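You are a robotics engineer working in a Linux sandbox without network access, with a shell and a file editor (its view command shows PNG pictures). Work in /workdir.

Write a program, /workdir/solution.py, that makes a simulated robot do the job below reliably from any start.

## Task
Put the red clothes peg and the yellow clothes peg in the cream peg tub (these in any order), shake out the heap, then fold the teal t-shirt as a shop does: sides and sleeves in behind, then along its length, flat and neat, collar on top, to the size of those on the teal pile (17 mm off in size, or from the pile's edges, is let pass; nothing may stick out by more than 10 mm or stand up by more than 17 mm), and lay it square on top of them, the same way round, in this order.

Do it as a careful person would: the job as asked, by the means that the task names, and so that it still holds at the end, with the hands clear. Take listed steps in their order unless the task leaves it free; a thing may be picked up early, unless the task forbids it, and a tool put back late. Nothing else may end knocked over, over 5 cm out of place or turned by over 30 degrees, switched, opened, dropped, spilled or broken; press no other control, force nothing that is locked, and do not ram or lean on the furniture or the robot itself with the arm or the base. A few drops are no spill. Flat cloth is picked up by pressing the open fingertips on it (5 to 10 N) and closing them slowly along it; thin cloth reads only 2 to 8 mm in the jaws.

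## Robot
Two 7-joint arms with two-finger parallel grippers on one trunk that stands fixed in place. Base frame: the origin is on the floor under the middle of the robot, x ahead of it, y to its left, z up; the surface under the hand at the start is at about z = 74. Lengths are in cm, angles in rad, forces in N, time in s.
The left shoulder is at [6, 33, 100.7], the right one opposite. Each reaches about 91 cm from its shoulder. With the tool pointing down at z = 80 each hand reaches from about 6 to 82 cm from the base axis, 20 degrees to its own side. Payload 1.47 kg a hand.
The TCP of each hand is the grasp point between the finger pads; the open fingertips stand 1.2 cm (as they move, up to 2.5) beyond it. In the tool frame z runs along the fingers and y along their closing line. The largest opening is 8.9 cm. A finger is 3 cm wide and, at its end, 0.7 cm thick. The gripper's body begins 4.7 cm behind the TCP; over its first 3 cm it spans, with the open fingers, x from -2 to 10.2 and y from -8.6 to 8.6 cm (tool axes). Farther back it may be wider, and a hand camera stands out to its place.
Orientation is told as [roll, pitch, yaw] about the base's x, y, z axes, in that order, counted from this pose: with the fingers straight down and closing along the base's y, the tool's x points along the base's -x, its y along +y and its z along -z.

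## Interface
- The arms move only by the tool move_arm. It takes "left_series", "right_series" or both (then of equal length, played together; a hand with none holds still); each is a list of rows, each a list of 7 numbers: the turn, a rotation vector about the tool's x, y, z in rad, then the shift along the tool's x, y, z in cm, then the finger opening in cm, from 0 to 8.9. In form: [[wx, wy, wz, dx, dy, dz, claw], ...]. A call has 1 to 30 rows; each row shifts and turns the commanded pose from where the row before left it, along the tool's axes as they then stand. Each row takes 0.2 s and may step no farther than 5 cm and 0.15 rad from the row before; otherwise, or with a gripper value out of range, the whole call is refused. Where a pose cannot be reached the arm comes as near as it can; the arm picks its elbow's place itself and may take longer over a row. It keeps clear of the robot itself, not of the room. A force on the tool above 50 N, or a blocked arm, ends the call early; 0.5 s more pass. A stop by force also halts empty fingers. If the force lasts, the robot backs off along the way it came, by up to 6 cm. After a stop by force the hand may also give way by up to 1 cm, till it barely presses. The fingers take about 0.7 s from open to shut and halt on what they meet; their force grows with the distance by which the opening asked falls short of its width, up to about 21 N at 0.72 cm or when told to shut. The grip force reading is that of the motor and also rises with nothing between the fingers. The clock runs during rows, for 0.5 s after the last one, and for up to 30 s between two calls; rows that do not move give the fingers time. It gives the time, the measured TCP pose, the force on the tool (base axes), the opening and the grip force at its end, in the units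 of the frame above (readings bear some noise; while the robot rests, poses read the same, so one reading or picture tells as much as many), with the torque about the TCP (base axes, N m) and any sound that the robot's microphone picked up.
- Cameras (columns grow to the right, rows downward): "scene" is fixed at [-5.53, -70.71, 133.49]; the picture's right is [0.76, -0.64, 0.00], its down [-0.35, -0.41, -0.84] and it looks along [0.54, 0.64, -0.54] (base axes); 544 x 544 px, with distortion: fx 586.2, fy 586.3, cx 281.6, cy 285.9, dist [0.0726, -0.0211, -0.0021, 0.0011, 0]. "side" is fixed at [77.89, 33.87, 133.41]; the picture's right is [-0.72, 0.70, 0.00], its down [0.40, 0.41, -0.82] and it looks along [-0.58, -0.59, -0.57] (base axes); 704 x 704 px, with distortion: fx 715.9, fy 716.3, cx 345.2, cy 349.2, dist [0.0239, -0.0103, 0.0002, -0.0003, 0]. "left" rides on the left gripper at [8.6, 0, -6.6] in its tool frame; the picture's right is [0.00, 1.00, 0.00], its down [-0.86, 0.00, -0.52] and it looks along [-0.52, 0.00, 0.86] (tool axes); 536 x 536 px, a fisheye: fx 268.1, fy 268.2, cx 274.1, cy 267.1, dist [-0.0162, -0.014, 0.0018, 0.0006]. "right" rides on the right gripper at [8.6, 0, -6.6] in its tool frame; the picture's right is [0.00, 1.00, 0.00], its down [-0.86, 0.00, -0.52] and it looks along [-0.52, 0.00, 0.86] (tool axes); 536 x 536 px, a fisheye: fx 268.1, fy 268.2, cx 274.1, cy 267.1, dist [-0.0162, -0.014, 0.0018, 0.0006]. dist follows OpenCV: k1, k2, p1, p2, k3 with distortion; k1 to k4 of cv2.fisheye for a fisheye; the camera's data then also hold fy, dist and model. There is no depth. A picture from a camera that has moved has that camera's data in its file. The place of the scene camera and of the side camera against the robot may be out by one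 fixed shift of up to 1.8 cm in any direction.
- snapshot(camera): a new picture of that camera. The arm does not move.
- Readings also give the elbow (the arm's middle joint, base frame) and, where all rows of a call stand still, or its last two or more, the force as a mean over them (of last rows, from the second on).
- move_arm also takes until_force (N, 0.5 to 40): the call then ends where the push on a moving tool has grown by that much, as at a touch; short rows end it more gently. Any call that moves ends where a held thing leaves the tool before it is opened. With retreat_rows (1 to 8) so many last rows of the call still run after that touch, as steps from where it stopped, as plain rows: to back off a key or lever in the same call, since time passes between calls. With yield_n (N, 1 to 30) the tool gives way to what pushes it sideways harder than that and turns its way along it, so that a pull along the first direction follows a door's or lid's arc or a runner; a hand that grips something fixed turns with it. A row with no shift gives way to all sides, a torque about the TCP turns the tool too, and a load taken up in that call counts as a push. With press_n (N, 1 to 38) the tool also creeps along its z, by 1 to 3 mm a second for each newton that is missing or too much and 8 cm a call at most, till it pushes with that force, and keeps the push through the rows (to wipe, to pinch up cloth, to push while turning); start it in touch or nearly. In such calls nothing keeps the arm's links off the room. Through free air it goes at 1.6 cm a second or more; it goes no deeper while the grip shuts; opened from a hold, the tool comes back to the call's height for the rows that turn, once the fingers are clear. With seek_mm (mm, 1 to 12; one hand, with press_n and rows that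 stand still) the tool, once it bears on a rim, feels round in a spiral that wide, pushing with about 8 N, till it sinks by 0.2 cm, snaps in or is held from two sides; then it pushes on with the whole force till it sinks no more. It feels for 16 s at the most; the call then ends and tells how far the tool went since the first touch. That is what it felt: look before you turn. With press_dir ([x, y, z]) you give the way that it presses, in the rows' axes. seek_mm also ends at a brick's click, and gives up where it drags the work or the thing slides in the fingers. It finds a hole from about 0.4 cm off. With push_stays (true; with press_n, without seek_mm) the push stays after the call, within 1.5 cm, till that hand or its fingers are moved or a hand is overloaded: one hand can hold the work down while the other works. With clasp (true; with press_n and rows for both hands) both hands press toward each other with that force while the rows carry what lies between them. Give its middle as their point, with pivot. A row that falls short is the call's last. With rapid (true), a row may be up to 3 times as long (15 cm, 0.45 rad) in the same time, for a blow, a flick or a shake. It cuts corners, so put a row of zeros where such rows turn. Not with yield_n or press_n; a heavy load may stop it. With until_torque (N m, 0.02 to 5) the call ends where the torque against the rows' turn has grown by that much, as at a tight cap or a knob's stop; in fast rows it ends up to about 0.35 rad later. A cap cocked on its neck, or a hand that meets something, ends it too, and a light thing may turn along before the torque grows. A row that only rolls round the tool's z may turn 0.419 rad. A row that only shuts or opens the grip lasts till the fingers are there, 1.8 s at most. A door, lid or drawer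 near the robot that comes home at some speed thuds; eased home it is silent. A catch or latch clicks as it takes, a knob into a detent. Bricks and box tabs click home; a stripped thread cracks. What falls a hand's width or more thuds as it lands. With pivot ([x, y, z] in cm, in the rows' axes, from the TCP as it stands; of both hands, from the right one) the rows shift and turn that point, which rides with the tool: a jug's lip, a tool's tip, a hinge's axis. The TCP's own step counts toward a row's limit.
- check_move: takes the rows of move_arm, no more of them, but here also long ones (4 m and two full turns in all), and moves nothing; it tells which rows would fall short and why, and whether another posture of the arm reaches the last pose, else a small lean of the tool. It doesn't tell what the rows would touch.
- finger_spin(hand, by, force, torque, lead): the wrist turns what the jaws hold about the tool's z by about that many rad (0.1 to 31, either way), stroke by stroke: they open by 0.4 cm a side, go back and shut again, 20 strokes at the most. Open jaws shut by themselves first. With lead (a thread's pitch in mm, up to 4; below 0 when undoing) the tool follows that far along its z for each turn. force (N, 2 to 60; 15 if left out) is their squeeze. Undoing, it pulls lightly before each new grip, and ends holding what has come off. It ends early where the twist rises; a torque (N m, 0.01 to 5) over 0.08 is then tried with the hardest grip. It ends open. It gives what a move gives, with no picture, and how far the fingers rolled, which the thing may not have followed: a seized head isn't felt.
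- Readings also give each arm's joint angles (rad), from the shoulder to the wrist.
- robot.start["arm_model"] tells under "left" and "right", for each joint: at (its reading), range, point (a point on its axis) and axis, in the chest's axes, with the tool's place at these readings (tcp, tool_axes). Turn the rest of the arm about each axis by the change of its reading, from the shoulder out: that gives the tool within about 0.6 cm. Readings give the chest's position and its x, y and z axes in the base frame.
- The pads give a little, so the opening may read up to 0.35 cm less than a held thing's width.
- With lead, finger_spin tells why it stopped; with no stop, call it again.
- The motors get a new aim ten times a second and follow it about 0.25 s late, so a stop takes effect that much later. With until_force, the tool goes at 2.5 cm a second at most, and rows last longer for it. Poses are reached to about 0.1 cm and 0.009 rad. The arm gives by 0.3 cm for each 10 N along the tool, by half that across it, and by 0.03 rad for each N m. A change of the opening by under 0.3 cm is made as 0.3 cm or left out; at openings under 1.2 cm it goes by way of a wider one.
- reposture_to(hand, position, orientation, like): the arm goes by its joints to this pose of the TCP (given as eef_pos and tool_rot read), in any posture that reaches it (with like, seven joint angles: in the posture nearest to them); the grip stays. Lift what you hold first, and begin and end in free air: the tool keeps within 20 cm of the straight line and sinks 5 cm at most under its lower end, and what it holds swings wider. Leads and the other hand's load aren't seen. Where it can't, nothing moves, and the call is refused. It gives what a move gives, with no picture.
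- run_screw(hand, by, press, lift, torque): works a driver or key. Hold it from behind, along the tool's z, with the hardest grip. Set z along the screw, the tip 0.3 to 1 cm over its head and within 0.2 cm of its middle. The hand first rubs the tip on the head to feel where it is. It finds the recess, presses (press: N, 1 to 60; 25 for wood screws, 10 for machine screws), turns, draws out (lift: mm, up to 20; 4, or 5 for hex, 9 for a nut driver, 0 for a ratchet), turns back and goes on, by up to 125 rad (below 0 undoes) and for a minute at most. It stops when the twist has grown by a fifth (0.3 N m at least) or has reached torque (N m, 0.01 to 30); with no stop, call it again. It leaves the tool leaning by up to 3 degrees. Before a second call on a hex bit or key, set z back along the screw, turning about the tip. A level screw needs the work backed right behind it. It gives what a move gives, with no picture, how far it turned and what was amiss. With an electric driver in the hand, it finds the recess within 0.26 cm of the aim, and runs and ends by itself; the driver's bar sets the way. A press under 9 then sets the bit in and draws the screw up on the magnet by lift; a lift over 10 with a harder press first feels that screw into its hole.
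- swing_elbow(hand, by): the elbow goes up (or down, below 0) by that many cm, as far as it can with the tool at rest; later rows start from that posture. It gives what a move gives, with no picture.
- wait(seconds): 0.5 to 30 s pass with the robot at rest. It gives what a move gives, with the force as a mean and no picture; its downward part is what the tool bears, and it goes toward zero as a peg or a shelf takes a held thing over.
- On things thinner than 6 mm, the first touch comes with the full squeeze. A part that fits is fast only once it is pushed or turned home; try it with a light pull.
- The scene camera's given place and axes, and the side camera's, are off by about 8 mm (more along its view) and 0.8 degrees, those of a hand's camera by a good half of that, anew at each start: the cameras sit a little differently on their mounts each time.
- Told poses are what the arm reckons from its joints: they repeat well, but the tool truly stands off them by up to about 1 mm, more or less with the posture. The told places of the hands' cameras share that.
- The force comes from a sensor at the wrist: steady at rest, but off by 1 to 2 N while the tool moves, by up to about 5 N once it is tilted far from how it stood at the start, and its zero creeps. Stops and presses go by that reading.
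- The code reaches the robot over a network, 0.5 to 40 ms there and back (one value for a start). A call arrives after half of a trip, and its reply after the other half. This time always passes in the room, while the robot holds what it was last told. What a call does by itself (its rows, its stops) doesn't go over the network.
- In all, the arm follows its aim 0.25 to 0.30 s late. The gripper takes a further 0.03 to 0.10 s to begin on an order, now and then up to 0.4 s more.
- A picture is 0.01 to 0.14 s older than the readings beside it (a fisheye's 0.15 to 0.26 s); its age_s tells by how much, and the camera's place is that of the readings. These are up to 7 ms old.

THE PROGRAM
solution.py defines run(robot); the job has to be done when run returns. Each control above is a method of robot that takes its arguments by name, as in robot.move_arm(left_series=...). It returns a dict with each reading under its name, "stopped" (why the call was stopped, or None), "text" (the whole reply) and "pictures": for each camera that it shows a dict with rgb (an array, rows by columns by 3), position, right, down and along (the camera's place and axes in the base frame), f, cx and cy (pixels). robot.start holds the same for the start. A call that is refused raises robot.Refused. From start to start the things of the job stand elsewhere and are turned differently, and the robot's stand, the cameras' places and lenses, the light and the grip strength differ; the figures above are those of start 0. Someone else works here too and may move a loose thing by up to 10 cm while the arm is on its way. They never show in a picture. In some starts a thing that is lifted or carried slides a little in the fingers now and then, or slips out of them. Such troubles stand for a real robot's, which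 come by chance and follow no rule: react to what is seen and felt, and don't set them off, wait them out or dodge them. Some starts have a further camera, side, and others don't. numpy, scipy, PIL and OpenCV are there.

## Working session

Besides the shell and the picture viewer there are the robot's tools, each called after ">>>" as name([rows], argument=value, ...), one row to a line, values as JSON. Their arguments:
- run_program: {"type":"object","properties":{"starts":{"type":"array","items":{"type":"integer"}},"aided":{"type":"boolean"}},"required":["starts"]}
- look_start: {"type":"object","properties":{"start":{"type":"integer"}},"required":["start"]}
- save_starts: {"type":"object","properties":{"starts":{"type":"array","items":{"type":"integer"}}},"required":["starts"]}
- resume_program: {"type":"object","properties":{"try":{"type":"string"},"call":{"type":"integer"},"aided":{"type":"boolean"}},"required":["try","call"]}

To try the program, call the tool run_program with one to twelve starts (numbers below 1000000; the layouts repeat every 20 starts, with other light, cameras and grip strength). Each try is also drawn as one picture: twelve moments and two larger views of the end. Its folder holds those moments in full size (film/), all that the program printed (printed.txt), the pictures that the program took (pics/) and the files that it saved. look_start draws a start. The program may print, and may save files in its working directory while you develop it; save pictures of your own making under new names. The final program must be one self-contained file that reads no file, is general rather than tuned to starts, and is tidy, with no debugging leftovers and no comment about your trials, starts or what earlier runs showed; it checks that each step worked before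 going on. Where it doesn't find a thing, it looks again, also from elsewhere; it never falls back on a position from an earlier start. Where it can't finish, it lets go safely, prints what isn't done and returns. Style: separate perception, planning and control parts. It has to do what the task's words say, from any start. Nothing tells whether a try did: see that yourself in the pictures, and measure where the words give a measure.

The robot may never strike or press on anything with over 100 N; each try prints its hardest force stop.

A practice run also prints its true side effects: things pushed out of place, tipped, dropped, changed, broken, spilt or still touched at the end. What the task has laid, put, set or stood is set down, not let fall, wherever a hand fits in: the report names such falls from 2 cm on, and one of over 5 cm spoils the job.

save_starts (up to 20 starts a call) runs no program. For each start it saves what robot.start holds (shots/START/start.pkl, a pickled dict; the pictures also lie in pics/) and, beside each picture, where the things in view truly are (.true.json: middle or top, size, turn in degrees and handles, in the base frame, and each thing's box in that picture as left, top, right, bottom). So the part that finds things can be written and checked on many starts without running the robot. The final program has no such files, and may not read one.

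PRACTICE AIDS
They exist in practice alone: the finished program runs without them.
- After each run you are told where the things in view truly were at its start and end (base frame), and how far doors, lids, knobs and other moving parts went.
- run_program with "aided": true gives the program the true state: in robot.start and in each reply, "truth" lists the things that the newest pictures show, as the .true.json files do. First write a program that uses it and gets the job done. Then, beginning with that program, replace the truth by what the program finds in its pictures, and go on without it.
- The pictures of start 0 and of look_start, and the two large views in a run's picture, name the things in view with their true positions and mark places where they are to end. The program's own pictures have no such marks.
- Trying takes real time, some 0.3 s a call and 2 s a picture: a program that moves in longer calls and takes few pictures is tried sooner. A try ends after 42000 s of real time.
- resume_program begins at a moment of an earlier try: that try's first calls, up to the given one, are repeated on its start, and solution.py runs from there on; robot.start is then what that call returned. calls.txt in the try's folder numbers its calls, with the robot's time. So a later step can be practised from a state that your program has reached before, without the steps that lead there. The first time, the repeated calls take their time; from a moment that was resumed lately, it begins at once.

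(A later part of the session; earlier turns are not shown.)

```bash
cd /workdir; cat solution.py | sed -n 1,520p
```

```text
"""Pegs into their tub; the t-shirt shaken out, folded and laid on the pile.

Lengths are in cm and angles in rad, in the robot's base frame. The file has
four parts: perception, planning, control, and the job that ties them together.
"""
import itertools
from collections import namedtuple
from contextlib import suppress

import cv2
import numpy as np
from scipy.ndimage import maximum_filter1d
from scipy.optimize import least_squares, minimize
from scipy.spatial.transform import Rotation

PI = np.pi
LEFT, RIGHT = "left", "right"
HANDS = (LEFT, RIGHT)
SIDE = {LEFT: 1.0, RIGHT: -1.0}
AHEAD = np.array([1.0, 0.0])

TABLE, TABLE_EDGE = 74.0, 24.5
BOARD_TOP = TABLE + 0.8
BOARD_HALF = np.array([13.0, 17.0])
BOARD_CORNERS = BOARD_HALF * [(1, -1), (1, 1), (-1, 1), (-1, -1)]
BASIN_HEIGHT = 7.0
TUB_SIDE, TUB_HEIGHT, TUB_FLOOR = 9.5, 4.0, 0.4
PEG_LENGTH, PEG_HEIGHT = 7.2, 1.6
PILE_TOP = BOARD_TOP + 4.2
STACK_TOP = PILE_TOP + 2.5


class Unfinished(Exception):
    """A step of the job that could not be done."""


class Mishap(Exception):
    """Something went wrong that another attempt may put right."""


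def unit(vector):
    vector = np.asarray(vector, float)
    return vector / (np.linalg.norm(vector) + 1e-12)


def heading(vector):
    return float(np.arctan2(vector[1], vector[0]))


def towards(angle):
    return np.array([np.cos(angle), np.sin(angle)])


def left_of(vector):
    return np.array([-vector[1], vector[0]])


def wrapped(angle, period=2 * PI):
    return (angle + period / 2) % period - period / 2


def distance(a, b):
    return float(np.linalg.norm(np.subtract(a, b)))


class Place(namedtuple("Place", "origin angle")):
    """A frame on the table: its first axis points along `angle`."""

    @property
    def along(self):
        return towards(self.angle)

    @property
    def across(self):
        return left_of(self.along)

    def world(self, points):
        return self.origin + np.asarray(points, float) @ np.array([self.along, self.across])

    def local(self, points):
        return (np.asarray(points, float) - self.origin) @ np.array([self.along, self.across]).T


# ---------------------------------------------------------------------------
# Perception: cameras
# ---------------------------------------------------------------------------

class Picture:
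    """A hand camera's picture. `mount` is the camera's error on its mount: a turn and a shift in its own axes."""

    def __init__(self, data, mount=np.zeros(6), opening=8.9):
        self.data = data
        self.finger_at = 0.04 + 0.043 * opening
        self.rgb = data["rgb"]
        told = np.array([data["right"], data["down"], data["along"]], float).T
        self.axes = told @ Rotation.from_rotvec(mount[:3]).as_matrix()
        self.position = np.asarray(data["position"], float) + told @ mount[3:]
        self.focal = np.array([data["f"], data["fy"]])
        self.centre = np.array([data["cx"], data["cy"]])

    def _bent(self, angle):
        k, square = self.data["dist"], angle * angle
        return angle * (1 + square * (k[0] + square * (k[1] + square * (k[2] + square * k[3]))))

    def pixels(self, points):
        seen = (np.asarray(points, float) - self.position) @ self.axes
        radius = np.hypot(seen[..., 0], seen[..., 1]) + 1e-9
        angle = np.arctan2(radius, seen[..., 2])
        pixels = seen[..., :2] * (self._bent(angle) / radius)[..., None] * self.focal + self.centre
        return np.where((angle < 1.2)[..., None], pixels, -1e4)

    def bearings(self, pixels):
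        """Unit rays in the camera's own axes."""
        flat = (np.asarray(pixels, float) - self.centre) / self.focal
        bent = np.linalg.norm(flat, axis=-1) + 1e-9
        angle = bent.copy()
        for _ in range(5):
            angle += bent - self._bent(angle)
        return np.concatenate([flat * (np.sin(angle) / bent)[..., None], np.cos(angle)[..., None]], -1)

    def usable(self):
        """Pixels inside the fisheye's circle that do not show the gripper."""
        rows, columns = np.indices(self.rgb.shape[:2])
        x, y = (columns - self.centre[0]) / self.focal[0], (rows - self.centre[1]) / self.focal[1]
        gripper = (y > 0.62) | ((y > 0.16) & (np.abs(np.abs(x) - self.finger_at - 0.5 * (y - 0.16)) < 0.09 + 0.6 * (y - 0.16)))
        return ((np.hypot(x, y) < 1.06) & ~gripper).astype(np.uint8)


def matched_bearings(pictures):
    """Features that two pictures share, as (first picture, second picture, rays in the first, rays in the second)."""
    sift = cv2.SIFT_create(nfeatures=3000, contrastThreshold=0.006, enable_precise_upscale=True)
    rays, looks = [], []
    for picture in pictures:
        points, look = sift.detectAndCompute(cv2.cvtColor(picture.rgb, cv2.COLOR_RGB2GRAY), picture.usable())
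        rays.append(picture.bearings([point.pt for point in points]))
        looks.append(np.sqrt(look / (look.sum(1, keepdims=True) + 1e-6)))
    pairs = []
    for i, j in itertools.combinations(range(len(pictures)), 2):
        a, b = rays[i] @ pictures[i].axes.T, rays[j] @ pictures[j].axes.T
        base = unit(pictures[j].position - pictures[i].position)
        normals = np.cross(base, a)
        normals /= np.linalg.norm(normals, axis=1, keepdims=True)
        can_meet = (np.abs(normals @ b.T) < 0.06) & ((a @ base)[:, None] > b @ base - 0.05) & (a @ b.T > 0.7)
        unlike = np.where(can_meet, np.sqrt(np.maximum(2 - 2 * looks[i] @ looks[j].T, 0)), 2)
        own = np.arange(len(a))
        best, second = np.argsort(unlike, 1)[:, :2].T
        good = (unlike[own, best] < np.minimum(0.8 * unlike[own, second], 0.42)) & (unlike.argmin(0)[best] == own)
        pairs.append((i, j, rays[i][good], rays[j][best[good]]))
    return pairs


def calibrate_mount(shots):
    """The mount error that makes the features matched between one camera's pictures meet in space."""
    pairs = matched_bearings([Picture(shot) for shot in shots])

    def misses(mount):
        mounted = [Picture(shot, mount) for shot in shots]
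        out = []
        for i, j, first, second in pairs:
            a, b = first @ mounted[i].axes.T, second @ mounted[j].axes.T
            base = unit(mounted[j].position - mounted[i].position)
            spread = np.hypot(np.linalg.norm(np.cross(base, a), axis=1), np.linalg.norm(np.cross(base, b), axis=1))
            out.append(np.cross(a, b) @ base / (spread + 1e-6))
        return np.concatenate(out)

    expected = np.array([0.01, 0.01, 0.01, 0.5, 0.5, 0.5])
    mount = np.zeros(6)
    for noise in (0.015, 0.005, 0.002):
        fit = least_squares(lambda m: np.r_[misses(m) / noise, 0.5 * m / expected], mount, loss="cauchy", x_scale=expected)
        mount = fit.x
    return mount


class TopView:
    """A picture redrawn as seen from straight above, for things at height z, with the table's colour made grey."""

    def __init__(self, picture, z, x_range, y_range, cell=0.15):
        self.cell = cell
        self.corner = np.array([x_range[0], y_range[0]], float)
        x, y = np.meshgrid(np.arange(*x_range, cell), np.arange(*y_range, cell), indexing="ij")
        self.points = np.stack([x, y], -1)
        pixels = picture.pixels(np.stack([x, y, np.full_like(x, z)], -1)).astype(np.float32)
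        self.seen = cv2.remap(picture.usable(), pixels, None, cv2.INTER_NEAREST) > 0
        rgb = cv2.remap(picture.rgb, pixels, None, cv2.INTER_LINEAR).astype(np.float32)
        self.rgb = cv2.GaussianBlur(rgb / table_colour(picture), (0, 0), 0.12 / cell)

    def cells(self, points):
        return (np.asarray(points, float) - self.corner) / self.cell

    def sample(self, field, points):
        cells = self.cells(points).astype(np.float32).reshape(-1, 1, 2)[..., ::-1]
        values = cv2.remap(field, np.ascontiguousarray(cells), None, cv2.INTER_LINEAR, borderMode=cv2.BORDER_REPLICATE)
        return values.reshape(np.shape(points)[:-1])

    def patches(self, mask, least_area):
        """Connected parts of a mask, largest first."""
        count, labels, stats, _ = cv2.connectedComponentsWithStats(mask.astype(np.uint8))
        areas = stats[:, cv2.CC_STAT_AREA] * self.cell ** 2
        return [labels == k for k in sorted(range(1, count), key=lambda k: -areas[k]) if areas[k] >= least_area]

    def outline(self, mask):
        contours, _ = cv2.findContours(mask.astype(np.uint8), cv2.RETR_EXTERNAL, cv2.CHAIN_APPROX_NONE)
        return self.corner + max(contours, key=len)[:, 0, ::-1] * self.cell

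    def depth(self, mask):
        """Distance to the mask's edge: positive inside, negative outside."""
        inside = cv2.distanceTransform(mask.astype(np.uint8), cv2.DIST_L2, 5)
        outside = cv2.distanceTransform((~mask).astype(np.uint8), cv2.DIST_L2, 5)
        return np.where(mask, inside - 0.5, 0.5 - outside).astype(np.float32) * self.cell

    def grown(self, mask, by):
        size = 2 * int(round(abs(by) / self.cell)) + 1
        disc = cv2.getStructuringElement(cv2.MORPH_ELLIPSE, (size, size))
        return (cv2.dilate if by > 0 else cv2.erode)(mask.astype(np.uint8), disc) > 0

    def area(self, mask):
        return float(mask.sum()) * self.cell ** 2

    def coloured(self, colour, paler=0.0):
        """Where the view has a colour; `paler` lets weaker shades of yellow and red pass."""
        red, green, blue = np.moveaxis(self.rgb, -1, 0)
        cool = (green + blue) / 2
        if colour == "teal":
            return (red < 0.66 * cool) & (cool - red > 0.06) & self.seen
        masks = {
            "yellow": lambda: (blue < (0.6 + paler) * green) & (green > 0.7 * red),
            "red": lambda: (green < (0.57 + 0.7 * paler) * red) & (blue < 0.68 * red) & (blue > 0.8 * green),
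            "pink": lambda: (green < 0.72 * red) & (blue > 1.08 * green),
            "wood": lambda: (blue < 0.74 * red) & (green > 0.62 * red) & (green < red),
        }
        return masks[colour]() & (red > 0.25) & self.seen


def table_colour(picture):
    x, y = np.meshgrid(np.arange(26, 80, 1.0), np.arange(-70, 30, 1.0))
    pixels = picture.pixels(np.stack([x, y, np.full_like(x, TABLE)], -1)).astype(np.float32)
    seen = cv2.remap(picture.usable(), pixels, None, cv2.INTER_NEAREST) > 0
    colours = cv2.remap(picture.rgb, pixels, None, cv2.INTER_LINEAR)[seen].astype(np.float32) + 1
    plain = colours[colours.min(1) > 0.62 * colours.max(1)]
    return np.median(plain if len(plain) > 20 else colours, axis=0)


class Edge:
    """A line with the thing on its left, to be matched with a field that is +1 on the thing and -1 beside it."""

    def __init__(self, *lines, margin=0.8):
        points, inward = [], []
        for a, b in (pair for line in lines for pair in zip(line, line[1:])):
            count = int(np.ceil(distance(a, b) / 0.8))
            points += [np.add(a, np.subtract(b, a) * (k + 0.5) / count) for k in range(count)]
            inward += [left_of(unit(np.subtract(b, a)))] * count
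        self.points = np.array(points)
        self.probes = np.array([self.points + margin * np.array(inward), self.points - margin * np.array(inward)])

    def match(self, view, field, place):
        inside, outside = view.sample(field, place.world(self.probes))
        return float(np.mean(inside - outside) / 2)

    def settle(self, view, field, place):
        """The best matching frame near `place`."""
        middle = self.points.mean(0)

        def shifted(frame):
            return Place(frame.world(-middle), frame.angle)

        start = Place(place.world(middle), place.angle)
        return shifted(refined(start, lambda frame: -self.match(view, field, shifted(frame)), 0.4, 0.04))

    def search(self, view, field, angles):
        """The best matching frame anywhere in the view."""
        stride = int(round(0.45 / view.cell))
        coarse, middle = np.ascontiguousarray(field[::stride, ::stride]), self.points.mean(0)
        found = []
        for angle in angles:
            cells = np.round(Place(np.zeros(2), angle).world(self.probes - middle) / (stride * view.cell)).astype(int)
            radius = np.abs(cells).max()
            kernel = np.zeros((2 * radius + 1,) * 2, np.float32)
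            for side, weight in zip(cells + radius, (1, -1)):
                np.add.at(kernel, tuple(side.T), weight)
            score = cv2.filter2D(coarse, -1, kernel, borderType=cv2.BORDER_REPLICATE)
            at = view.points[::stride, ::stride][np.unravel_index(score.argmax(), score.shape)]
            found.append((score.max(), Place(Place(at, angle).world(-middle), angle)))
        return self.settle(view, field, max(found, key=lambda item: item[0])[1])


def refined(place, cost, shift, turn):
    """The frame near `place` with the least cost."""
    start = np.array([*place.origin, place.angle])
    simplex = start + np.vstack([np.zeros(3), np.diag([shift, shift, turn])])
    options = dict(initial_simplex=simplex, xatol=4e-3, fatol=1e-4)
    best = minimize(lambda q: cost(Place(q[:2], q[2])), start, method="Nelder-Mead", options=options).x
    return Place(best[:2], best[2])

# ---------------------------------------------------------------------------
# Perception: pegs, tub, board and pile
# ---------------------------------------------------------------------------

WORK_X, WORK_Y = (20, 80), (-82, 10)
Pile = namedtuple("Pile", "place length width")


def box_around(points):
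    """Smallest rectangle round the points: its frame (first axis along the long side), length and width."""
    corners = cv2.boxPoints(cv2.minAreaRect(points.astype(np.float32))).astype(float)
    short, long = sorted((corners[1] - corners[0], corners[2] - corners[1]), key=np.linalg.norm)
    return Place(corners.mean(0), heading(long)), np.linalg.norm(long), np.linalg.norm(short)


def cloth_patches(view, least_area=40):
    """Teal patches with the print on them filled in."""
    teal = view.coloured("teal")
    yellow = view.coloured("yellow", 0.1)
    cloth = teal | (yellow & view.grown(view.grown(teal, 2.2), -2.2))
    patches = []
    for patch in view.patches(view.grown(view.grown(cloth, 0.3), -0.3), least_area):
        for hole in view.patches(~patch, 0)[1:]:
            if view.area(hole) < 3 or yellow[hole].mean() > 0.3:
                patch = patch | hole
        patches.append(patch)
    return patches


def find_peg(picture, colour, floor=BOARD_TOP):
    """The peg's frame, first axis along it; None if it is not in view."""
    view = TopView(picture, floor + 0.6 * PEG_HEIGHT, WORK_X, WORK_Y, 0.1)
    mask = view.coloured(colour)
    for patch in cloth_patches(view):
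        mask &= ~patch
    for patch in view.patches(view.grown(view.grown(mask, 0.6), -0.6), 3.0):
        points = view.points[patch]
        _, length, width = box_around(points)
        if abs(length - PEG_LENGTH) < 1.8 and width < 3.6:
            frame = Place(points.mean(0), heading(np.linalg.svd(points - points.mean(0), full_matrices=False)[2][0]))
            along = frame.local(points)[:, 0]
            return Place(frame.world([(along.min() + along.max()) / 2, 0]), frame.angle)
    return None


def find_tub(picture):
    """The tub's frame, from the bright line of its square rim; None if it is not in view."""
    view = TopView(picture, BOARD_TOP + TUB_HEIGHT, WORK_X, WORK_Y)
    pale = view.rgb.min(-1)
    ridge = cv2.morphologyEx(pale, cv2.MORPH_TOPHAT, cv2.getStructuringElement(cv2.MORPH_ELLIPSE, (9, 9)))
    ridge = cv2.GaussianBlur(np.minimum(ridge, 0.15) * (pale > 0.6) * view.seen, (0, 0), 1.0)
    half, steps = TUB_SIDE / 2 - 0.15, np.linspace(-3.4, 3.4, 18)
    sides = np.array([Place(np.zeros(2), k * PI / 2).world([(half, s) for s in steps]) for k in range(4)])

    def support(place):
        return np.sqrt(view.sample(ridge, place.world(sides)).mean(1)).mean()

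    guesses = []
    for angle in np.arange(0, PI / 2, 0.07):
        score = 0
        for side in Place(np.zeros(2), angle).world(sides):
            kernel = np.zeros((91, 91), np.float32)
            kernel[tuple(np.round(side / view.cell + 45).astype(int).T)] = 1 / len(side)
            score = score + np.sqrt(np.maximum(cv2.filter2D(ridge, -1, kernel), 0))
        guesses.append(Place(view.points[np.unravel_index(score.argmax(), score.shape)], angle))
    place = refined(max(guesses, key=support), lambda place: -support(place), 0.3, 0.04)
    return place if support(place) > 0.17 else None


def peg_in_tub(picture, tub, colour):
    view = TopView(picture, BOARD_TOP + TUB_FLOOR + 0.6 * PEG_HEIGHT, WORK_X, WORK_Y)
    inside = np.abs(tub.local(view.points)).max(-1) < TUB_SIDE / 2 - 0.8
    return view.area(view.coloured(colour, 0.1) & inside) > 1.0


def find_board(picture):
    """The board's frame, first axis along its short side and away from the robot; None if it is not in view."""
    view = TopView(picture, BOARD_TOP, WORK_X, WORK_Y)
    wood = view.grown(view.grown(view.coloured("wood"), -0.3), 0.3)
    bare = (view.rgb.min(-1) > 0.86 * view.rgb.max(-1)) & view.seen
    field = cv2.GaussianBlur(wood.astype(np.float32) - bare, (0, 0), 2)
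    rim = Edge([BOARD_CORNERS[k % 4] for k in range(5)], margin=0.5)
    place = rim.search(view, field, np.arange(-PI / 2, PI / 2, 0.04))
    return place if rim.match(view, field, place) > 0.3 else None


def find_pile(picture, board, top=PILE_TOP):
    """The pile on the board, its frame pointing to the collar (the print is nearer the other end); None if not seen."""
    view = TopView(picture, top - 1.2, WORK_X, (-85, 40))
    for patch in cloth_patches(view, 250):
        place, length, width = box_around(view.points[patch])
        if distance(place.origin, board.origin) < 16 and length < 30:
            on_print = view.points[patch & view.coloured("yellow")]
            if len(on_print) and place.local(on_print.mean(0))[0] > 0:
                place = Place(place.origin, wrapped(place.angle + PI))
            return Pile(place, length, width)
    return None


def pile_outline(pictures, pile, top):
    """The outline that pictures taken from above the pile's corners agree on, and so free of parallax."""
    x, y = pile.place.origin
    views = [TopView(picture, top - 2.2, (x - 20, x + 20), (y - 18, y + 18), 0.1) for picture in pictures]
    masks = [(cloth_patches(view, 250) or [~view.seen])[0] | ~view.seen for view in views]
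    return views[0].outline(np.all(masks, 0) & np.any([view.seen for view in views], 0))


def squared_up(pile, outline):
    """The pile with its frame and size fitted to the straight sides of its outline."""
    along, across = pile.place.local(outline).T
    beside = np.abs(along) < 0.3 * pile.length
    (slope_a, left), (slope_b, right) = (np.polyfit(along[side], across[side], 1) for side in (beside & (across > 0), beside & (across < 0)))
    frame = Place(pile.place.world([0, (left + right) / 2]), pile.place.angle + (slope_a + slope_b) / 2)
    along, across = frame.local(outline).T
    near, far = np.median(along[(along < 0) & (np.abs(across) < 0.3 * pile.width)]), along.max()
    return Pile(Place(frame.world([(near + far) / 2, 0]), frame.angle), far - near, left - right)


def overhang(outline, pile):
    """How far an outline reaches beyond the pile's edges at most."""
    return float((np.abs(pile.place.local(outline)) - np.array([pile.length, pile.width]) / 2).max())


def find_basin(picture):
    """Points along the rim of the pink washing tub; none if it is not in view."""
    view = TopView(picture, TABLE + BASIN_HEIGHT, (20, 90), (-10, 60), 0.3)
    patches = view.patches(view.coloured("pink"), 30)
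    return view.outline(patches[0]) if patches else np.empty((0, 2))


# ---------------------------------------------------------------------------
# Perception: the shirt
# ---------------------------------------------------------------------------

# The flat shirt's outline in its own frame, which starts at the hem's middle and points to the collar.
HALF_WIDTH, SHIRT_LENGTH = 15.9, 43.5
PRINT_AT = (27.0, 0.0)
OUTLINE_PLAY = 1.5
TOP = Edge([(40.3, -12.5), (43.5, -5.3), (42.3, -2.7), (42, 0), (42.3, 2.7), (43.5, 5.3), (40.3, 12.5)],
           [(21, HALF_WIDTH), (11, HALF_WIDTH)], [(11, -HALF_WIDTH), (21, -HALF_WIDTH)], margin=OUTLINE_PLAY)
Lying = namedtuple("Lying", "place hem flat face_up")


def frame_of_hem(ends):
    return Place(ends.mean(0), heading(ends[1] - ends[0]) + PI / 2)


class Silhouette:
    """The loose shirt's outline on the table, as far as several pictures agree on it."""

    def __init__(self, pictures, board):
        views = [TopView(picture, TABLE + 0.4, (12, 84), (-42, 42)) for picture in pictures]
        self.view = view = views[0]
        yellow = [each.coloured("yellow") for each in views]
        cloth = [each.coloured("teal") | each.coloured("yellow", 0.1) for each in views]
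        agreed = np.any(cloth, 0) & np.all([mask | ~each.seen for mask, each in zip(cloth, views)], 0)
        on_board = board.local(view.points)
        off_board = (np.abs(on_board) > BOARD_HALF + 0.5).any(-1) & (on_board[..., 1] > 0)
        patches = view.patches(view.grown(view.grown(agreed & off_board, 0.45), -0.45), 40)
        if not patches:
            raise Mishap("the shirt is not in view")
        mask = ~view.patches(~patches[0], 0)[0]
        self.outline = view.outline(mask)
        self.points = view.points[mask]
        self.printed = view.points[mask & np.any(yellow, 0)]
        self.field = np.clip(view.depth(mask) / OUTLINE_PLAY, -1, 1)

    def corners(self, arm=26):
        """Indices of the outline's sharp outward turns, judged over `arm` points to each side."""
        ahead = np.roll(self.outline, -arm, 0) - self.outline
        directions = np.arctan2(ahead[:, 1], ahead[:, 0])
        turns = wrapped(directions - np.roll(directions, arm))
        return np.flatnonzero((turns > 0.7) & (turns == maximum_filter1d(turns, arm, mode="wrap")))

    def hem(self, arm=50):
        """The hem's ends: square corners a shirt's width apart on a straight edge. None if there are none."""
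        found = []
        for i, j in itertools.permutations(self.corners(), 2):
            ends, last = self.outline[[i, j]], (j - i) % len(self.outline)
            local = Place(ends[0], heading(ends[1] - ends[0])).local(np.roll(self.outline, -i, 0))
            length, bow = local[last, 0], np.abs(local[:last, 1]).max()
            if 26 < length < 34.5 and bow < 3.2 and self.print_fits(frame_of_hem(ends)):
                slants = [abs(heading(side) - PI / 2) for side in (local[-arm], local[(last + arm) % len(local)] - local[last])]
                if max(slants) < 0.7:
                    found.append((abs(length - 2 * HALF_WIDTH) / 4 + bow / 2 + sum(slants), ends))
        return min(found, key=lambda item: item[0])[1] if found else None

    def print_area(self, chosen=slice(None)):
        return len(self.printed[chosen]) * self.view.cell ** 2

    def print_fits(self, shirt):
        return self.print_area() < 10 or distance(shirt.local(self.printed.mean(0)), PRINT_AT) < 11

    def lying(self):
        """How the shirt lies; None while its hem is not free."""
        hem = self.hem()
        if hem is None:
            return None
        by_hem = frame_of_hem(hem)
        by_top = TOP.settle(self.view, self.field, by_hem)
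        if TOP.match(self.view, self.field, by_top) > 0.78 and distance(by_hem.origin, by_top.origin) < 2.5:
            place = Place(by_hem.origin, heading(by_top.world([SHIRT_LENGTH, 0]) - by_hem.origin))
            return Lying(place, hem, True, self.print_area() > 10)
        return Lying(by_hem, hem, False, self.fish_faces_left(by_hem))

    def fish_faces_left(self, shirt):
        """True of a shirt on its back, also with its top turned over: the printed fish's body is left of the axis."""
        across = shirt.local(self.printed)[:, 1]
        if self.print_area() > 20:
            across -= (across.min() + across.max()) / 2
        return self.print_area(np.abs(across - 2.6) < 1.5) > self.print_area(np.abs(across + 2.6) < 1.5)

    def shoulders_smooth(self, shirt):
        """Whether both shoulders slope gently; a pleat beside a sleeve makes the outline drop steeply."""
        middle = self.extent(shirt, 1, 12, 22).mean()
        reaches = [[self.extent(shirt, 0, middle + side * out - 0.6, middle + side * out + 0.6)[1] for out in (9.4, 14.0)]
                   for side in (-1, 1)]
        return max(inner - outer for inner, outer in reaches) < 2.45

    def extent(self, frame, axis, low, high):
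        """Least and greatest reach along one axis of a frame, typical of the band from `low` to `high` on the other."""
        local = frame.local(self.points)
        bands = [local[np.abs(local[:, 1 - axis] - at) < 0.3, axis] for at in np.linspace(low, high, 7)]
        reaches = [(band.min(), band.max()) for band in bands if len(band)]
        if len(reaches) < 4:
            raise Mishap("the shirt does not lie where it should")
        return np.median(reaches, axis=0)
```

```bash
cd /workdir; cat src/p4_paths.py src/p5_plans.py
```

```text
# ---------------------------------------------------------------------------
# Planning: poses and paths
# ---------------------------------------------------------------------------

ROW_TIME = 0.2
FINGER_LENGTH, FINGER_THICKNESS, WRIST_TO_TIPS = 2.45, 0.7, 27.1
WIDE, WIDE_SHORTER = 8.9, 1.25
CAMERA_ON_TOOL = np.array([8.6, 0.0, -6.6])
POINTING_DOWN = np.diag([-1.0, 1.0, -1.0])
SHOULDER = {LEFT: np.array([6.0, 33.0, 100.7]), RIGHT: np.array([6.0, -33.0, 100.7])}
UPRIGHT = np.zeros(2)


class Pose(namedtuple("Pose", "x y z yaw lean_x lean_y opening")):
    """A hand: the place of its fingertips, its turn about the vertical, the way and angle that its fingers lean."""

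    @staticmethod
    def of(at, z, yaw, lean=UPRIGHT, opening=0.0):
        return Pose(*at, z, yaw, *lean, opening)

    @staticmethod
    def of_tool(tcp, axes, near_yaw, opening):
        lean = unit(axes[:2, 2]) * np.arccos(np.clip(-axes[2, 2], -1, 1))
        turn = Rotation.from_rotvec([-lean[1], lean[0], 0]).as_matrix() @ axes @ POINTING_DOWN
        tips = tcp + FINGER_LENGTH * axes[:, 2]
        return Pose.of(tips[:2], tips[2], near_yaw + wrapped(heading(turn[:, 0]) - near_yaw), lean, opening)

    @staticmethod
    def of_camera(camera, yaw, lean=UPRIGHT):
        axes = Pose.of((0, 0), 0, yaw, lean).axes
        return Pose.of_tool(camera - axes @ CAMERA_ON_TOOL, axes, yaw, WIDE)

    @property
    def at(self):
        return np.array([self.x, self.y])

    @property
    def lean(self):
        return np.array([self.lean_x, self.lean_y])

    @property
    def axes(self):
        turn = Rotation.from_rotvec([self.lean_y, -self.lean_x, 0]) * Rotation.from_rotvec([0, 0, self.yaw])
        return turn.as_matrix() @ POINTING_DOWN

    @property
    def tcp(self):
        return np.array(self[:3]) - FINGER_LENGTH * self.axes[:, 2]

    def but(self, at=None, lean=None, **changes):
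        if at is not None:
            changes.update(x=at[0], y=at[1])
        if lean is not None:
            changes.update(lean_x=lean[0], lean_y=lean[1])
        return self._replace(**changes)

    def moved(self, by=(0, 0), up=0.0):
        return self.but(at=self.at + by, z=self.z + up)

    def by_finger(self, side):
        """The pose that has its finger on that side where this one has the middle between the fingers."""
        closing = self.axes[:, 1]
        shift = -closing * np.sign(closing[:2] @ side) * self.opening / 2
        return self.moved(shift[:2], shift[2])


def azimuth(hand, at):
    return heading(np.subtract(at[:2], SHOULDER[hand][:2]))


def yaw_for(hand, at, camera):
    """The yaw within the wrist's range that puts the hand's camera on the given side."""
    return azimuth(hand, at) + (heading(camera) + PI - azimuth(hand, at)) % (2 * PI)


def yaw_margin(hand, at, yaw):
    return PI - 0.1 - abs(yaw - azimuth(hand, at) - PI)


def in_reach(hand, pose):
    """Whether the wrist is neither too far from the shoulder nor too near."""
    fingers = pose.axes[:, 2]
    wrist = np.array(pose[:3]) - WRIST_TO_TIPS * fingers - SHOULDER[hand]
    stretch = np.hypot(wrist @ fingers, np.linalg.norm(np.cross(wrist, fingers)) - 7.6)
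    return stretch <= 63.5 and np.linalg.norm(wrist) >= 22.5


def within_reach(hand, pose):
    """The pose, leaning just enough more to be in reach."""
    away = towards(azimuth(hand, pose.at))
    leaning = (pose.but(lean=pose.lean + extra * away) for extra in sorted(0.05 * np.arange(-14, 21), key=abs))
    return next((each for each in leaning if in_reach(hand, each)), pose)


def eased(routes, speed):
    """Evenly timed poses along the hands' routes, in step with each other, with a soft start and stop."""
    routes = {hand: np.array(route) for hand, route in routes.items()}
    legs = np.array([np.diff(route, axis=0) for route in routes.values()])
    shifts = np.linalg.norm(legs[..., :3], axis=-1) / (speed * ROW_TIME)
    turns = (np.abs(legs[..., 3]) + np.linalg.norm(legs[..., 4:6], axis=-1)) / min(0.012 * speed, 0.21)
    marks = np.r_[0, np.cumsum(np.maximum(shifts, turns).max(0) + 1e-6)]
    times = np.linspace(0, 1, max(3, int(np.ceil(marks[-1]))) + 1)[1:]
    done = marks[-1] * (times - 0.85 * np.sin(2 * PI * times) / (2 * PI))
    return {hand: [Pose(*row) for row in np.transpose([np.interp(done, marks, column) for column in route.T])]
            for hand, route in routes.items()}


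def straight(start, end, rows):
    return [Pose(*row) for row in np.linspace(start, end, rows + 1)[1:]]


def in_short_steps(paths, most_shift, most_turn):
    """The hands' paths with poses put in wherever a step is too long for one row."""
    steps = np.array([np.diff(path, axis=0) for path in paths.values()])
    turns = np.abs(steps[..., 3]) + np.linalg.norm(steps[..., 4:6], axis=-1)
    shifts = np.linalg.norm(steps[..., :3], axis=-1) + FINGER_LENGTH * turns
    parts = np.maximum(shifts / most_shift, turns / most_turn).max(0).astype(int) + 1
    return {hand: [pose for a, b, rows in zip(path, path[1:], parts) for pose in straight(a, b, rows)]
            for hand, path in paths.items()}


def rows_along(poses):
    """The rows of move_arm that lead from the first pose through the others."""
    return [[*map(float, Rotation.from_matrix(a.axes.T @ b.axes).as_rotvec()), *map(float, a.axes.T @ (b.tcp - a.tcp)),
             float(np.clip(b.opening, 0, WIDE))] for a, b in zip(poses, poses[1:])]


def pinch_lean(pinch, opening):
    """The lean that keeps the outer finger on the table while the inner one rests on thick cloth."""
    return pinch.sweep * np.arcsin(min(pinch.bite.thickness / (opening + FINGER_THICKNESS), np.sin(pinch.bite.most_lean)))


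def closing_path(start, pinch):
    """Shuts the fingers slowly; with a sweep, the hand follows so that the inner finger stays put."""
    inner, creep = start.by_finger(-pinch.sweep), 0.01 * towards(start.yaw)
    path = []
    for row, opening in enumerate([start.opening] * 2 + list(np.linspace(start.opening, 1.4, 4)[1:]) + [0.0] * 2):
        lean = start.lean + pinch_lean(pinch, opening) - pinch_lean(pinch, start.opening)
        pose = inner.but(lean=lean, opening=max(opening, 0.4)).by_finger(pinch.sweep)
        path.append(pose.moved(creep * row).but(opening=opening))
    return path


def fold_path(hand, start, fold, rows):
    """An arch from the hand's place to its mirror image beyond the crease, the wrist going ahead of the fingers."""
    way, off = unit(fold.landing - fold.pinch.at), start.at - fold.pinch.at
    radius = distance(fold.landing, fold.pinch.at) / 2 - off @ way
    first, last = start.lean - way * fold.lead, -way * fold.lean
    arch = [start.but(at=start.at + way * radius * (1 - np.cos(PI * t)),
                      lean=first + (last - first) * min(3 * t, 1),
                      z=start.z + (TABLE + fold.height - start.z) * t + 0.9 * radius * np.sin(PI * t))
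            for t in np.r_[0.012, np.linspace(0, 1, rows + 1)[1:-1], 0.985, 1]]
    return [within_reach(hand, pose) for pose in arch]


def stroke_path(hand, start, way, height, length, opening=2.5):
    """Lets go of an edge and draws the rear finger over it, which smooths out the crimp of the pinch."""
    rise = opening * np.sin(np.linalg.norm(start.lean))
    z = TABLE + height
    steps = [(0, start.z + rise, 1), (0.02, start.z + rise, 1), (0.3 * length, z + 0.8 * rise, 0.8),
             (0.65 * length, z + 0.6 * rise, 0.6), (length, z + 0.4 * rise, 0.4), (length + 1, z + 4, 0.2), (length + 1, z + 8, 0)]
    path = [start.but(z=start.z + rise / 2, opening=opening / 2 + 0.1)]
    path += [start.but(at=start.at + way * s, z=level, lean=start.lean * share, opening=opening) for s, level, share in steps]
    return [within_reach(hand, pose).by_finger(-way) for pose in path]


# ---------------------------------------------------------------------------
# Planning: where to pinch the shirt, and how to hold it
# ---------------------------------------------------------------------------

# How cloth is taken: the opening, the thickness under the inner finger, the most that the fingers may lean,
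# from how far inside and above the hand comes in, and the least gap that shows that all layers are caught.
Bite = namedtuple("Bite", "opening thickness most_lean way_in least_gap", defaults=(0.0, 0.0, (7, 8), 0.08))
# The fingers meet `at`; the outer one comes in along `sweep` (zero: both close in); the camera is best on side `camera`.
Pinch = namedtuple("Pinch", "at sweep camera bite floor", defaults=(Bite(3.2), TABLE))
Fold = namedtuple("Fold", "pinch landing height lean lead", defaults=(0.0,))

HEM_AT = 68.5
CREASE, HEM_CREASE = 9.4, 8.85
SLEEVE_HEIGHTS = (1.5, 2.3)
HEM_SHORT = 2.0
SHOULDER_GRIP, SHOULDER_DEPTH = 7.0, 3.4
GRIP_FROM_COLLAR, GRIP_DEPTH = 5.6, 2.5
PAT_HEIGHT = 0.25
PILE_IN_REACH = np.array([43.0, -37.0])


def pinch_pose(hand, pinch, camera):
    z, opening = pinch.floor + 0.55 + 0.38 * pinch.bite.thickness, pinch.bite.opening
    inner = Pose.of(pinch.at, z, yaw_for(hand, pinch.at, camera), pinch_lean(pinch, opening), opening)
    return inner.by_finger(pinch.sweep)


def coming_in(start, pinch):
    """The two poses by which a hand comes to a pinch: one beside and above it, one straight above."""
    inside, above = pinch.bite.way_in
    return start.moved(inside * pinch.sweep, above), start.moved(up=above / 2)


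class Workspace:
    """The free table between the board and the washing tub; the shirt is laid along the first axis of `lane`."""

    def __init__(self, board, basin):
        self.board = board
        self.basin = cv2.convexHull(basin.astype(np.float32)) if len(basin) else None
        rightmost = board.world(BOARD_CORNERS)[:, 1].max() + 25.5
        for slant in np.arange(0, -0.3, -0.01):
            self.lane = Place(np.array([25.0, max(-2.0 + 12 * slant, rightmost)]) - 25.0 * towards(slant), slant)
            corner, side = (self.from_basin(self.lane.world([along, HALF_WIDTH])) for along in (HEM_AT - 2.2, 48))
            if corner > 6.3 and side > 2.0:
                break

    def from_basin(self, point):
        return np.inf if self.basin is None else -cv2.pointPolygonTest(self.basin, tuple(map(float, point)), True)

    def can_pinch(self, point):
        off_board = (np.abs(self.board.local(point)) - BOARD_HALF).max() > 2.5
        return TABLE_EDGE < point[0] < 72 and point[1] < 38 and off_board and self.from_basin(point) > 3.0

    def pinch_poses(self, pinches, turns=dict.fromkeys(HANDS, 0.0)):
        """The open hands just above the cloth, their cameras clear and their wrists free to go on by `turns`."""
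        sides = (1, -1) if distance(pinches[LEFT].at, pinches[RIGHT].at) > 18 else (1,)

        def merit(hand, at, camera):
            yaw = yaw_for(hand, at, camera)
            later = yaw_margin(hand, self.lane.world([30, 0]), yaw + turns[hand])
            clear = min(self.from_basin(at + camera * out) for out in (4, 7, 10)) > 1.0
            return min(yaw_margin(hand, at, yaw), later, 0.15), clear

        poses = {}
        for hand, pinch in pinches.items():
            camera = max((side * pinch.camera for side in sides), key=lambda camera: merit(hand, pinch.at, camera))
            poses[hand] = pinch_pose(hand, pinch, camera)
        return poses

    def plan_hold(self, pinches, lane):
        """Pinch poses for a two-handed hold that is to stand across a lane, and that hold."""
        line = pinches[LEFT].at - pinches[RIGHT].at
        turns = {hand: wrapped(heading(SIDE[hand] * line) - heading(pinch.camera)) - line_turn(pinches) + lane.angle
                 for hand, pinch in pinches.items()}
        starts = self.pinch_poses(pinches, turns)
        return starts, Hold(lane, float(np.linalg.norm(line)), {hand: starts[hand].yaw + turns[hand] for hand in HANDS})


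def line_turn(points):
    """How far the line from the right hand's point to the left hand's is turned from lying straight across."""
    return wrapped(heading(points[LEFT].at - points[RIGHT].at) - PI / 2)


class Hold(namedtuple("Hold", "lane span yaws")):
    """Two hands on the cloth, side by side across a lane: how far apart they are, and their yaws."""

    def pose(self, hand, along, z):
        return Pose.of(self.lane.world([along, SIDE[hand] * self.span / 2]), z, self.yaws[hand])

    def route(self, *points):
        return {hand: [within_reach(hand, self.pose(hand, *point)) for point in points] for hand in HANDS}

    def lift_route(self, starts, along, z):
        """From the pinches up to a point of the lane, turning about the middle between the hands."""
        middle = (np.mean([pose.at for pose in starts.values()], 0) + self.lane.world([along, 0])) / 2
        back = (line_turn(starts) - self.lane.angle) / 2
        halfway = Hold(Place(middle, self.lane.angle + back), self.span, {hand: yaw + back for hand, yaw in self.yaws.items()})
        return {hand: [starts[hand].moved(up=5), halfway.pose(hand, 0, (TABLE + z) / 2), self.pose(hand, along, z)]
                for hand in HANDS}


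def side_by_side(first, second):
    """Two pinches, the one farther left for the left hand."""
    return dict(zip(HANDS, sorted((first, second), key=lambda pinch: -pinch.at[1])))


def end_pinches(seen, workspace, other_pair):
    """Pinches on the two farthest tips of crumpled cloth; with `other_pair`, on its third corner and the tip nearer to that."""
    outline = np.array([point for point in seen.outline[::3] if workspace.can_pinch(point)])
    if len(outline) < 10:
        raise Unfinished("the shirt lies out of reach")
    apart = np.linalg.norm(outline[:, None] - outline, axis=-1)
    tips = outline[list(np.unravel_index(apart.argmax(), apart.shape))]
    if other_pair:
        corner = outline[np.abs((outline - tips[0]) @ left_of(unit(tips[1] - tips[0]))).argmax()]
        pairs = [pair for pair in ((corner, tips[0]), (corner, tips[1])) if distance(*pair) > 18]
        tips = min(pairs, key=lambda pair: distance(*pair), default=tips)
    return side_by_side(*[Pinch(tip - 1.2 * seen.outward(tip), np.zeros(2), seen.outward(tip)) for tip in tips])


def hem_pinches(hem, face_up):
    """Pinches on the hem's corners, shared out so that the shirt comes down on its face when laid away from the robot."""
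    shirt = frame_of_hem(hem)
    pinches = [Pinch(corner + 2.05 * shirt.along - 1.2 * side * shirt.across, shirt.along, side * shirt.across, Bite(3.4))
               for side, corner in zip((1, -1), hem)]
    return dict(zip(HANDS if face_up else HANDS[::-1], pinches))


def changed_over(pinches):
    return {LEFT: pinches[RIGHT], RIGHT: pinches[LEFT]}


def hands_would_cross(pinches):
    def stretch(shared_out):
        return max(distance(pinch.at, SHOULDER[hand][:2]) for hand, pinch in shared_out.items())

    return abs(line_turn(pinches)) > 1.85 or stretch(pinches) > max(67, stretch(changed_over(pinches)))


def ready_to_fold(lying, workspace):
    if lying is None or lying.face_up or not lying.flat or distance(*lying.hem) < 28.5:
        return False
    lane = workspace.lane
    in_place = distance(lying.place.origin, lane.world([HEM_AT, 0])) < 3.5 and abs(wrapped(lying.place.angle - lane.angle - PI)) < 0.15
    return in_place and min(map(workspace.from_basin, lying.hem)) > 4.5


def side_fold(seen, shirt, side):
    """Folds for the hem's corner and the sleeve that turn one side in; the side left of the shirt's axis comes second.

    The near hand comes in low, under the other arm, and its wrist leads the way out from there.
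    """
    inward, second = -side * shirt.across, side > 0
    outline = shirt.local(seen.outline)
    sleeve = outline[(outline[:, 0] > 28) & (outline[:, 0] < 37)]
    tip = sleeve[np.argmax(side * sleeve[:, 1])]
    corner_across = seen.extent(shirt, 1, 2, 4)[int(second)] - side * 1.7
    corner = (seen.extent(shirt, 0, corner_across - 0.8, corner_across + 0.8)[0] + 1.7, corner_across)
    far, near = (RIGHT, LEFT) if second else (LEFT, RIGHT)
    grips = {far: (corner, (0, 14), HEM_CREASE, (1.1, 0.2)),
             near: (tip - (0, side * 2.2), (11, 6), CREASE, (SLEEVE_HEIGHTS[int(second)], 0.6, 0.18))}
    folds = {}
    for hand, (point, way_in, line, arch) in grips.items():
        pinch = Pinch(shirt.world(point), inward, -shirt.along, Bite(3.0, way_in=way_in))
        folds[hand] = Fold(pinch, pinch.at + inward * (2 * (side * point[1] - line) - 0.6), *arch)
    return folds


def collar_reach(seen, frame):
    """How far the neck's two points lie along a frame that points to the collar."""
    return np.mean([seen.extent(frame, 0, across - 0.6, across + 0.6)[1] for across in (-5.3, 5.3)])


def length_fold(seen, shirt):
    """Folds for both hands that bring the narrowed shirt's shoulders, flaps and all, over to its hem."""
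    hem_middle, chest_middle = seen.extent(shirt, 1, 3, 10).mean(), seen.extent(shirt, 1, 30, 39).mean()
    crease = (collar_reach(seen, shirt) - HEM_SHORT + seen.extent(shirt, 0, hem_middle - 7, hem_middle + 7)[0]) / 2
    folds = {}
    for hand, side in SIDE.items():
        across = chest_middle - side * SHOULDER_GRIP
        along = seen.extent(shirt, 0, across - 1, across + 1)[1] - SHOULDER_DEPTH
        at = shirt.world([along, across])
        bite = Bite(np.clip(at[0] - TABLE_EDGE, 3.0, SHOULDER_DEPTH + 1.2), thickness=0.3, most_lean=0.06, least_gap=0.25)
        pinch = Pinch(at, -shirt.along, -side * shirt.across, bite)
        folds[hand] = Fold(pinch, shirt.world([2 * crease - along, across - chest_middle + hem_middle]), 2.2, 0.28)
    return folds


def packet_frame(seen, shirt):
    """The folded shirt's frame, from its middle toward its collar, and its length."""
    collar, crease = seen.extent(shirt, 0, -6, 6)
    near, far = (np.array([along, seen.extent(shirt, 1, along - 2, along + 2).mean()]) for along in (crease - 4, collar + 6))
    frame = Place(shirt.world(near), shirt.angle + heading(far - near))
    ends = [seen.extent(frame, 0, -6, 6)[0], collar_reach(seen, frame)]
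    return Place(frame.world([np.mean(ends), 0]), wrapped(frame.angle)), np.ptp(ends)


def packet_is_neat(seen, shirt):
    """Whether the folded shirt shows its print and has about the size of those on the pile."""
    packet, length = packet_frame(seen, shirt)
    widths = [np.ptp(seen.extent(packet, 1, along, along + 3)) for along in (-8.5, -2, 4)]
    return seen.print_area() > 35 and 20.5 < length < 23.8 and 16.5 < min(widths) and max(widths) < 19.7


def packet_pinches(seen, packet, along):
    """Pinches on the sides near the collar: with these and the crease, all folds are held while the packet hangs."""
    edges = seen.extent(packet, 1, along - 1.5, along + 1.5)
    bite = Bite(GRIP_DEPTH + 1.8, thickness=1.1, most_lean=0.55, way_in=(-2, 8), least_gap=0.48)
    return side_by_side(*[Pinch(packet.world([along, edge - side * GRIP_DEPTH]), -side * packet.across, packet.along, bite)
                          for side, edge in zip((-1, 1), edges)])


# Ways of the hands with the packet, from the pinch and to the release: how far along and how high the fingertips are,
# how far the fingers lean inward, how far they are rolled with the hanging packet, and the slack left between them.
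LIFTING = ((-1, TABLE + 6, 0.6, 0.25, 0.1), (-5, TABLE + 12, 0.8, 0.7, 0.8), (-10, TABLE + 17.5, 0.95, 1.2, 1.4),
           (-11, TABLE + 25, 0.95, 1.35, 1.5))
STACKING = ((-17, PILE_TOP + 21, 0.95, 1.35, 1.5), (-17, PILE_TOP + 16, 0.95, 1.3, 1.5), (-9.6, PILE_TOP + 11, 0.9, 0.85, 1.2),
            (-2.8, PILE_TOP + 4.6, 0.75, 0.3, 0.6), (0, PILE_TOP + 1.7, 0.6, 0, 0.1), (0, PILE_TOP + 1.5, 0.6, -0.28, -1.0))


def packet_route(lane, span, steps):
    return {hand: [Pose.of(lane.world([along, side * (span - slack) / 2]), z, lane.angle + PI - side * roll, -side * lean * lane.across)
                   for along, z, lean, roll, slack in steps] for hand, side in SIDE.items()}


def leaving_path(start, outward):
    """Draws the lower finger out from under the packet's edge, on the level, and rises."""
    tilt = np.linalg.norm(start.lean)
    return [start.but(opening=opening).moved(outward * (opening * np.cos(tilt) / 2 + out), opening * np.sin(tilt) / 2 + up)
            for opening, out, up in ((2.5, 0, 0), (5, 0, 0), (5, 0.1, 0.1), (5, 0.5, 2), (5, 1, 6), (5, 1, 10))]


def pat_path(pile, along):
    """The right hand's way for a pat on each side of the stack, on two spread fingertips."""
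    spots = [Pose.of(pile.world([along, across]), PILE_TOP, pile.angle + PI, opening=4.5) for across in (4.7, -4.7)]
    return [spot.moved(up=up) for spot in spots for up in (5.5, 2.4, 0.9, PAT_HEIGHT, PAT_HEIGHT, 2.4, 5.5)]


def corner_views(pile):
    """The right hand's poses with its camera above the pile's near right corner and its far left one."""
    corner = np.array([pile.length, pile.width]) / 2
    return [Pose.of_camera(np.r_[pile.place.world(side * corner), PILE_TOP + 29], pile.place.angle + yaw)
            for side, yaw in ((-1, PI / 2), (1, PI))]


def board_shift(board, pile, packet):
    """The shift of the board that brings the pile within reach of both hands; a steeper slant would turn the board."""
    wanted = (PILE_IN_REACH - pile.origin) @ np.array([board.along, board.across]).T
    room = board.local(packet.points)[:, 1].min() - BOARD_HALF[1] - 3.3
    across = max(min(wanted[1], room), 0.0)
    return board.along * np.clip(wanted[0], -0.2 * across, 0.2 * across) + board.across * across


def push_route(board, shift):
    """The right hand's way down beside the board, along with it on two spread fingers, and up again."""
    way = board.across * np.sign(shift @ board.across)
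    contact = board.origin - way * (BOARD_HALF[1] + 1.3)
    touching = Pose.of(contact, TABLE + 0.25 - WIDE_SHORTER, yaw_for(RIGHT, contact, -way), opening=WIDE)
    end = touching.moved(shift)
    return ([touching.moved(-2.2 * way, 16), touching.moved(-2.2 * way)], [touching, end],
            [end.moved(-way), end.moved(-2 * way, 16)])
```

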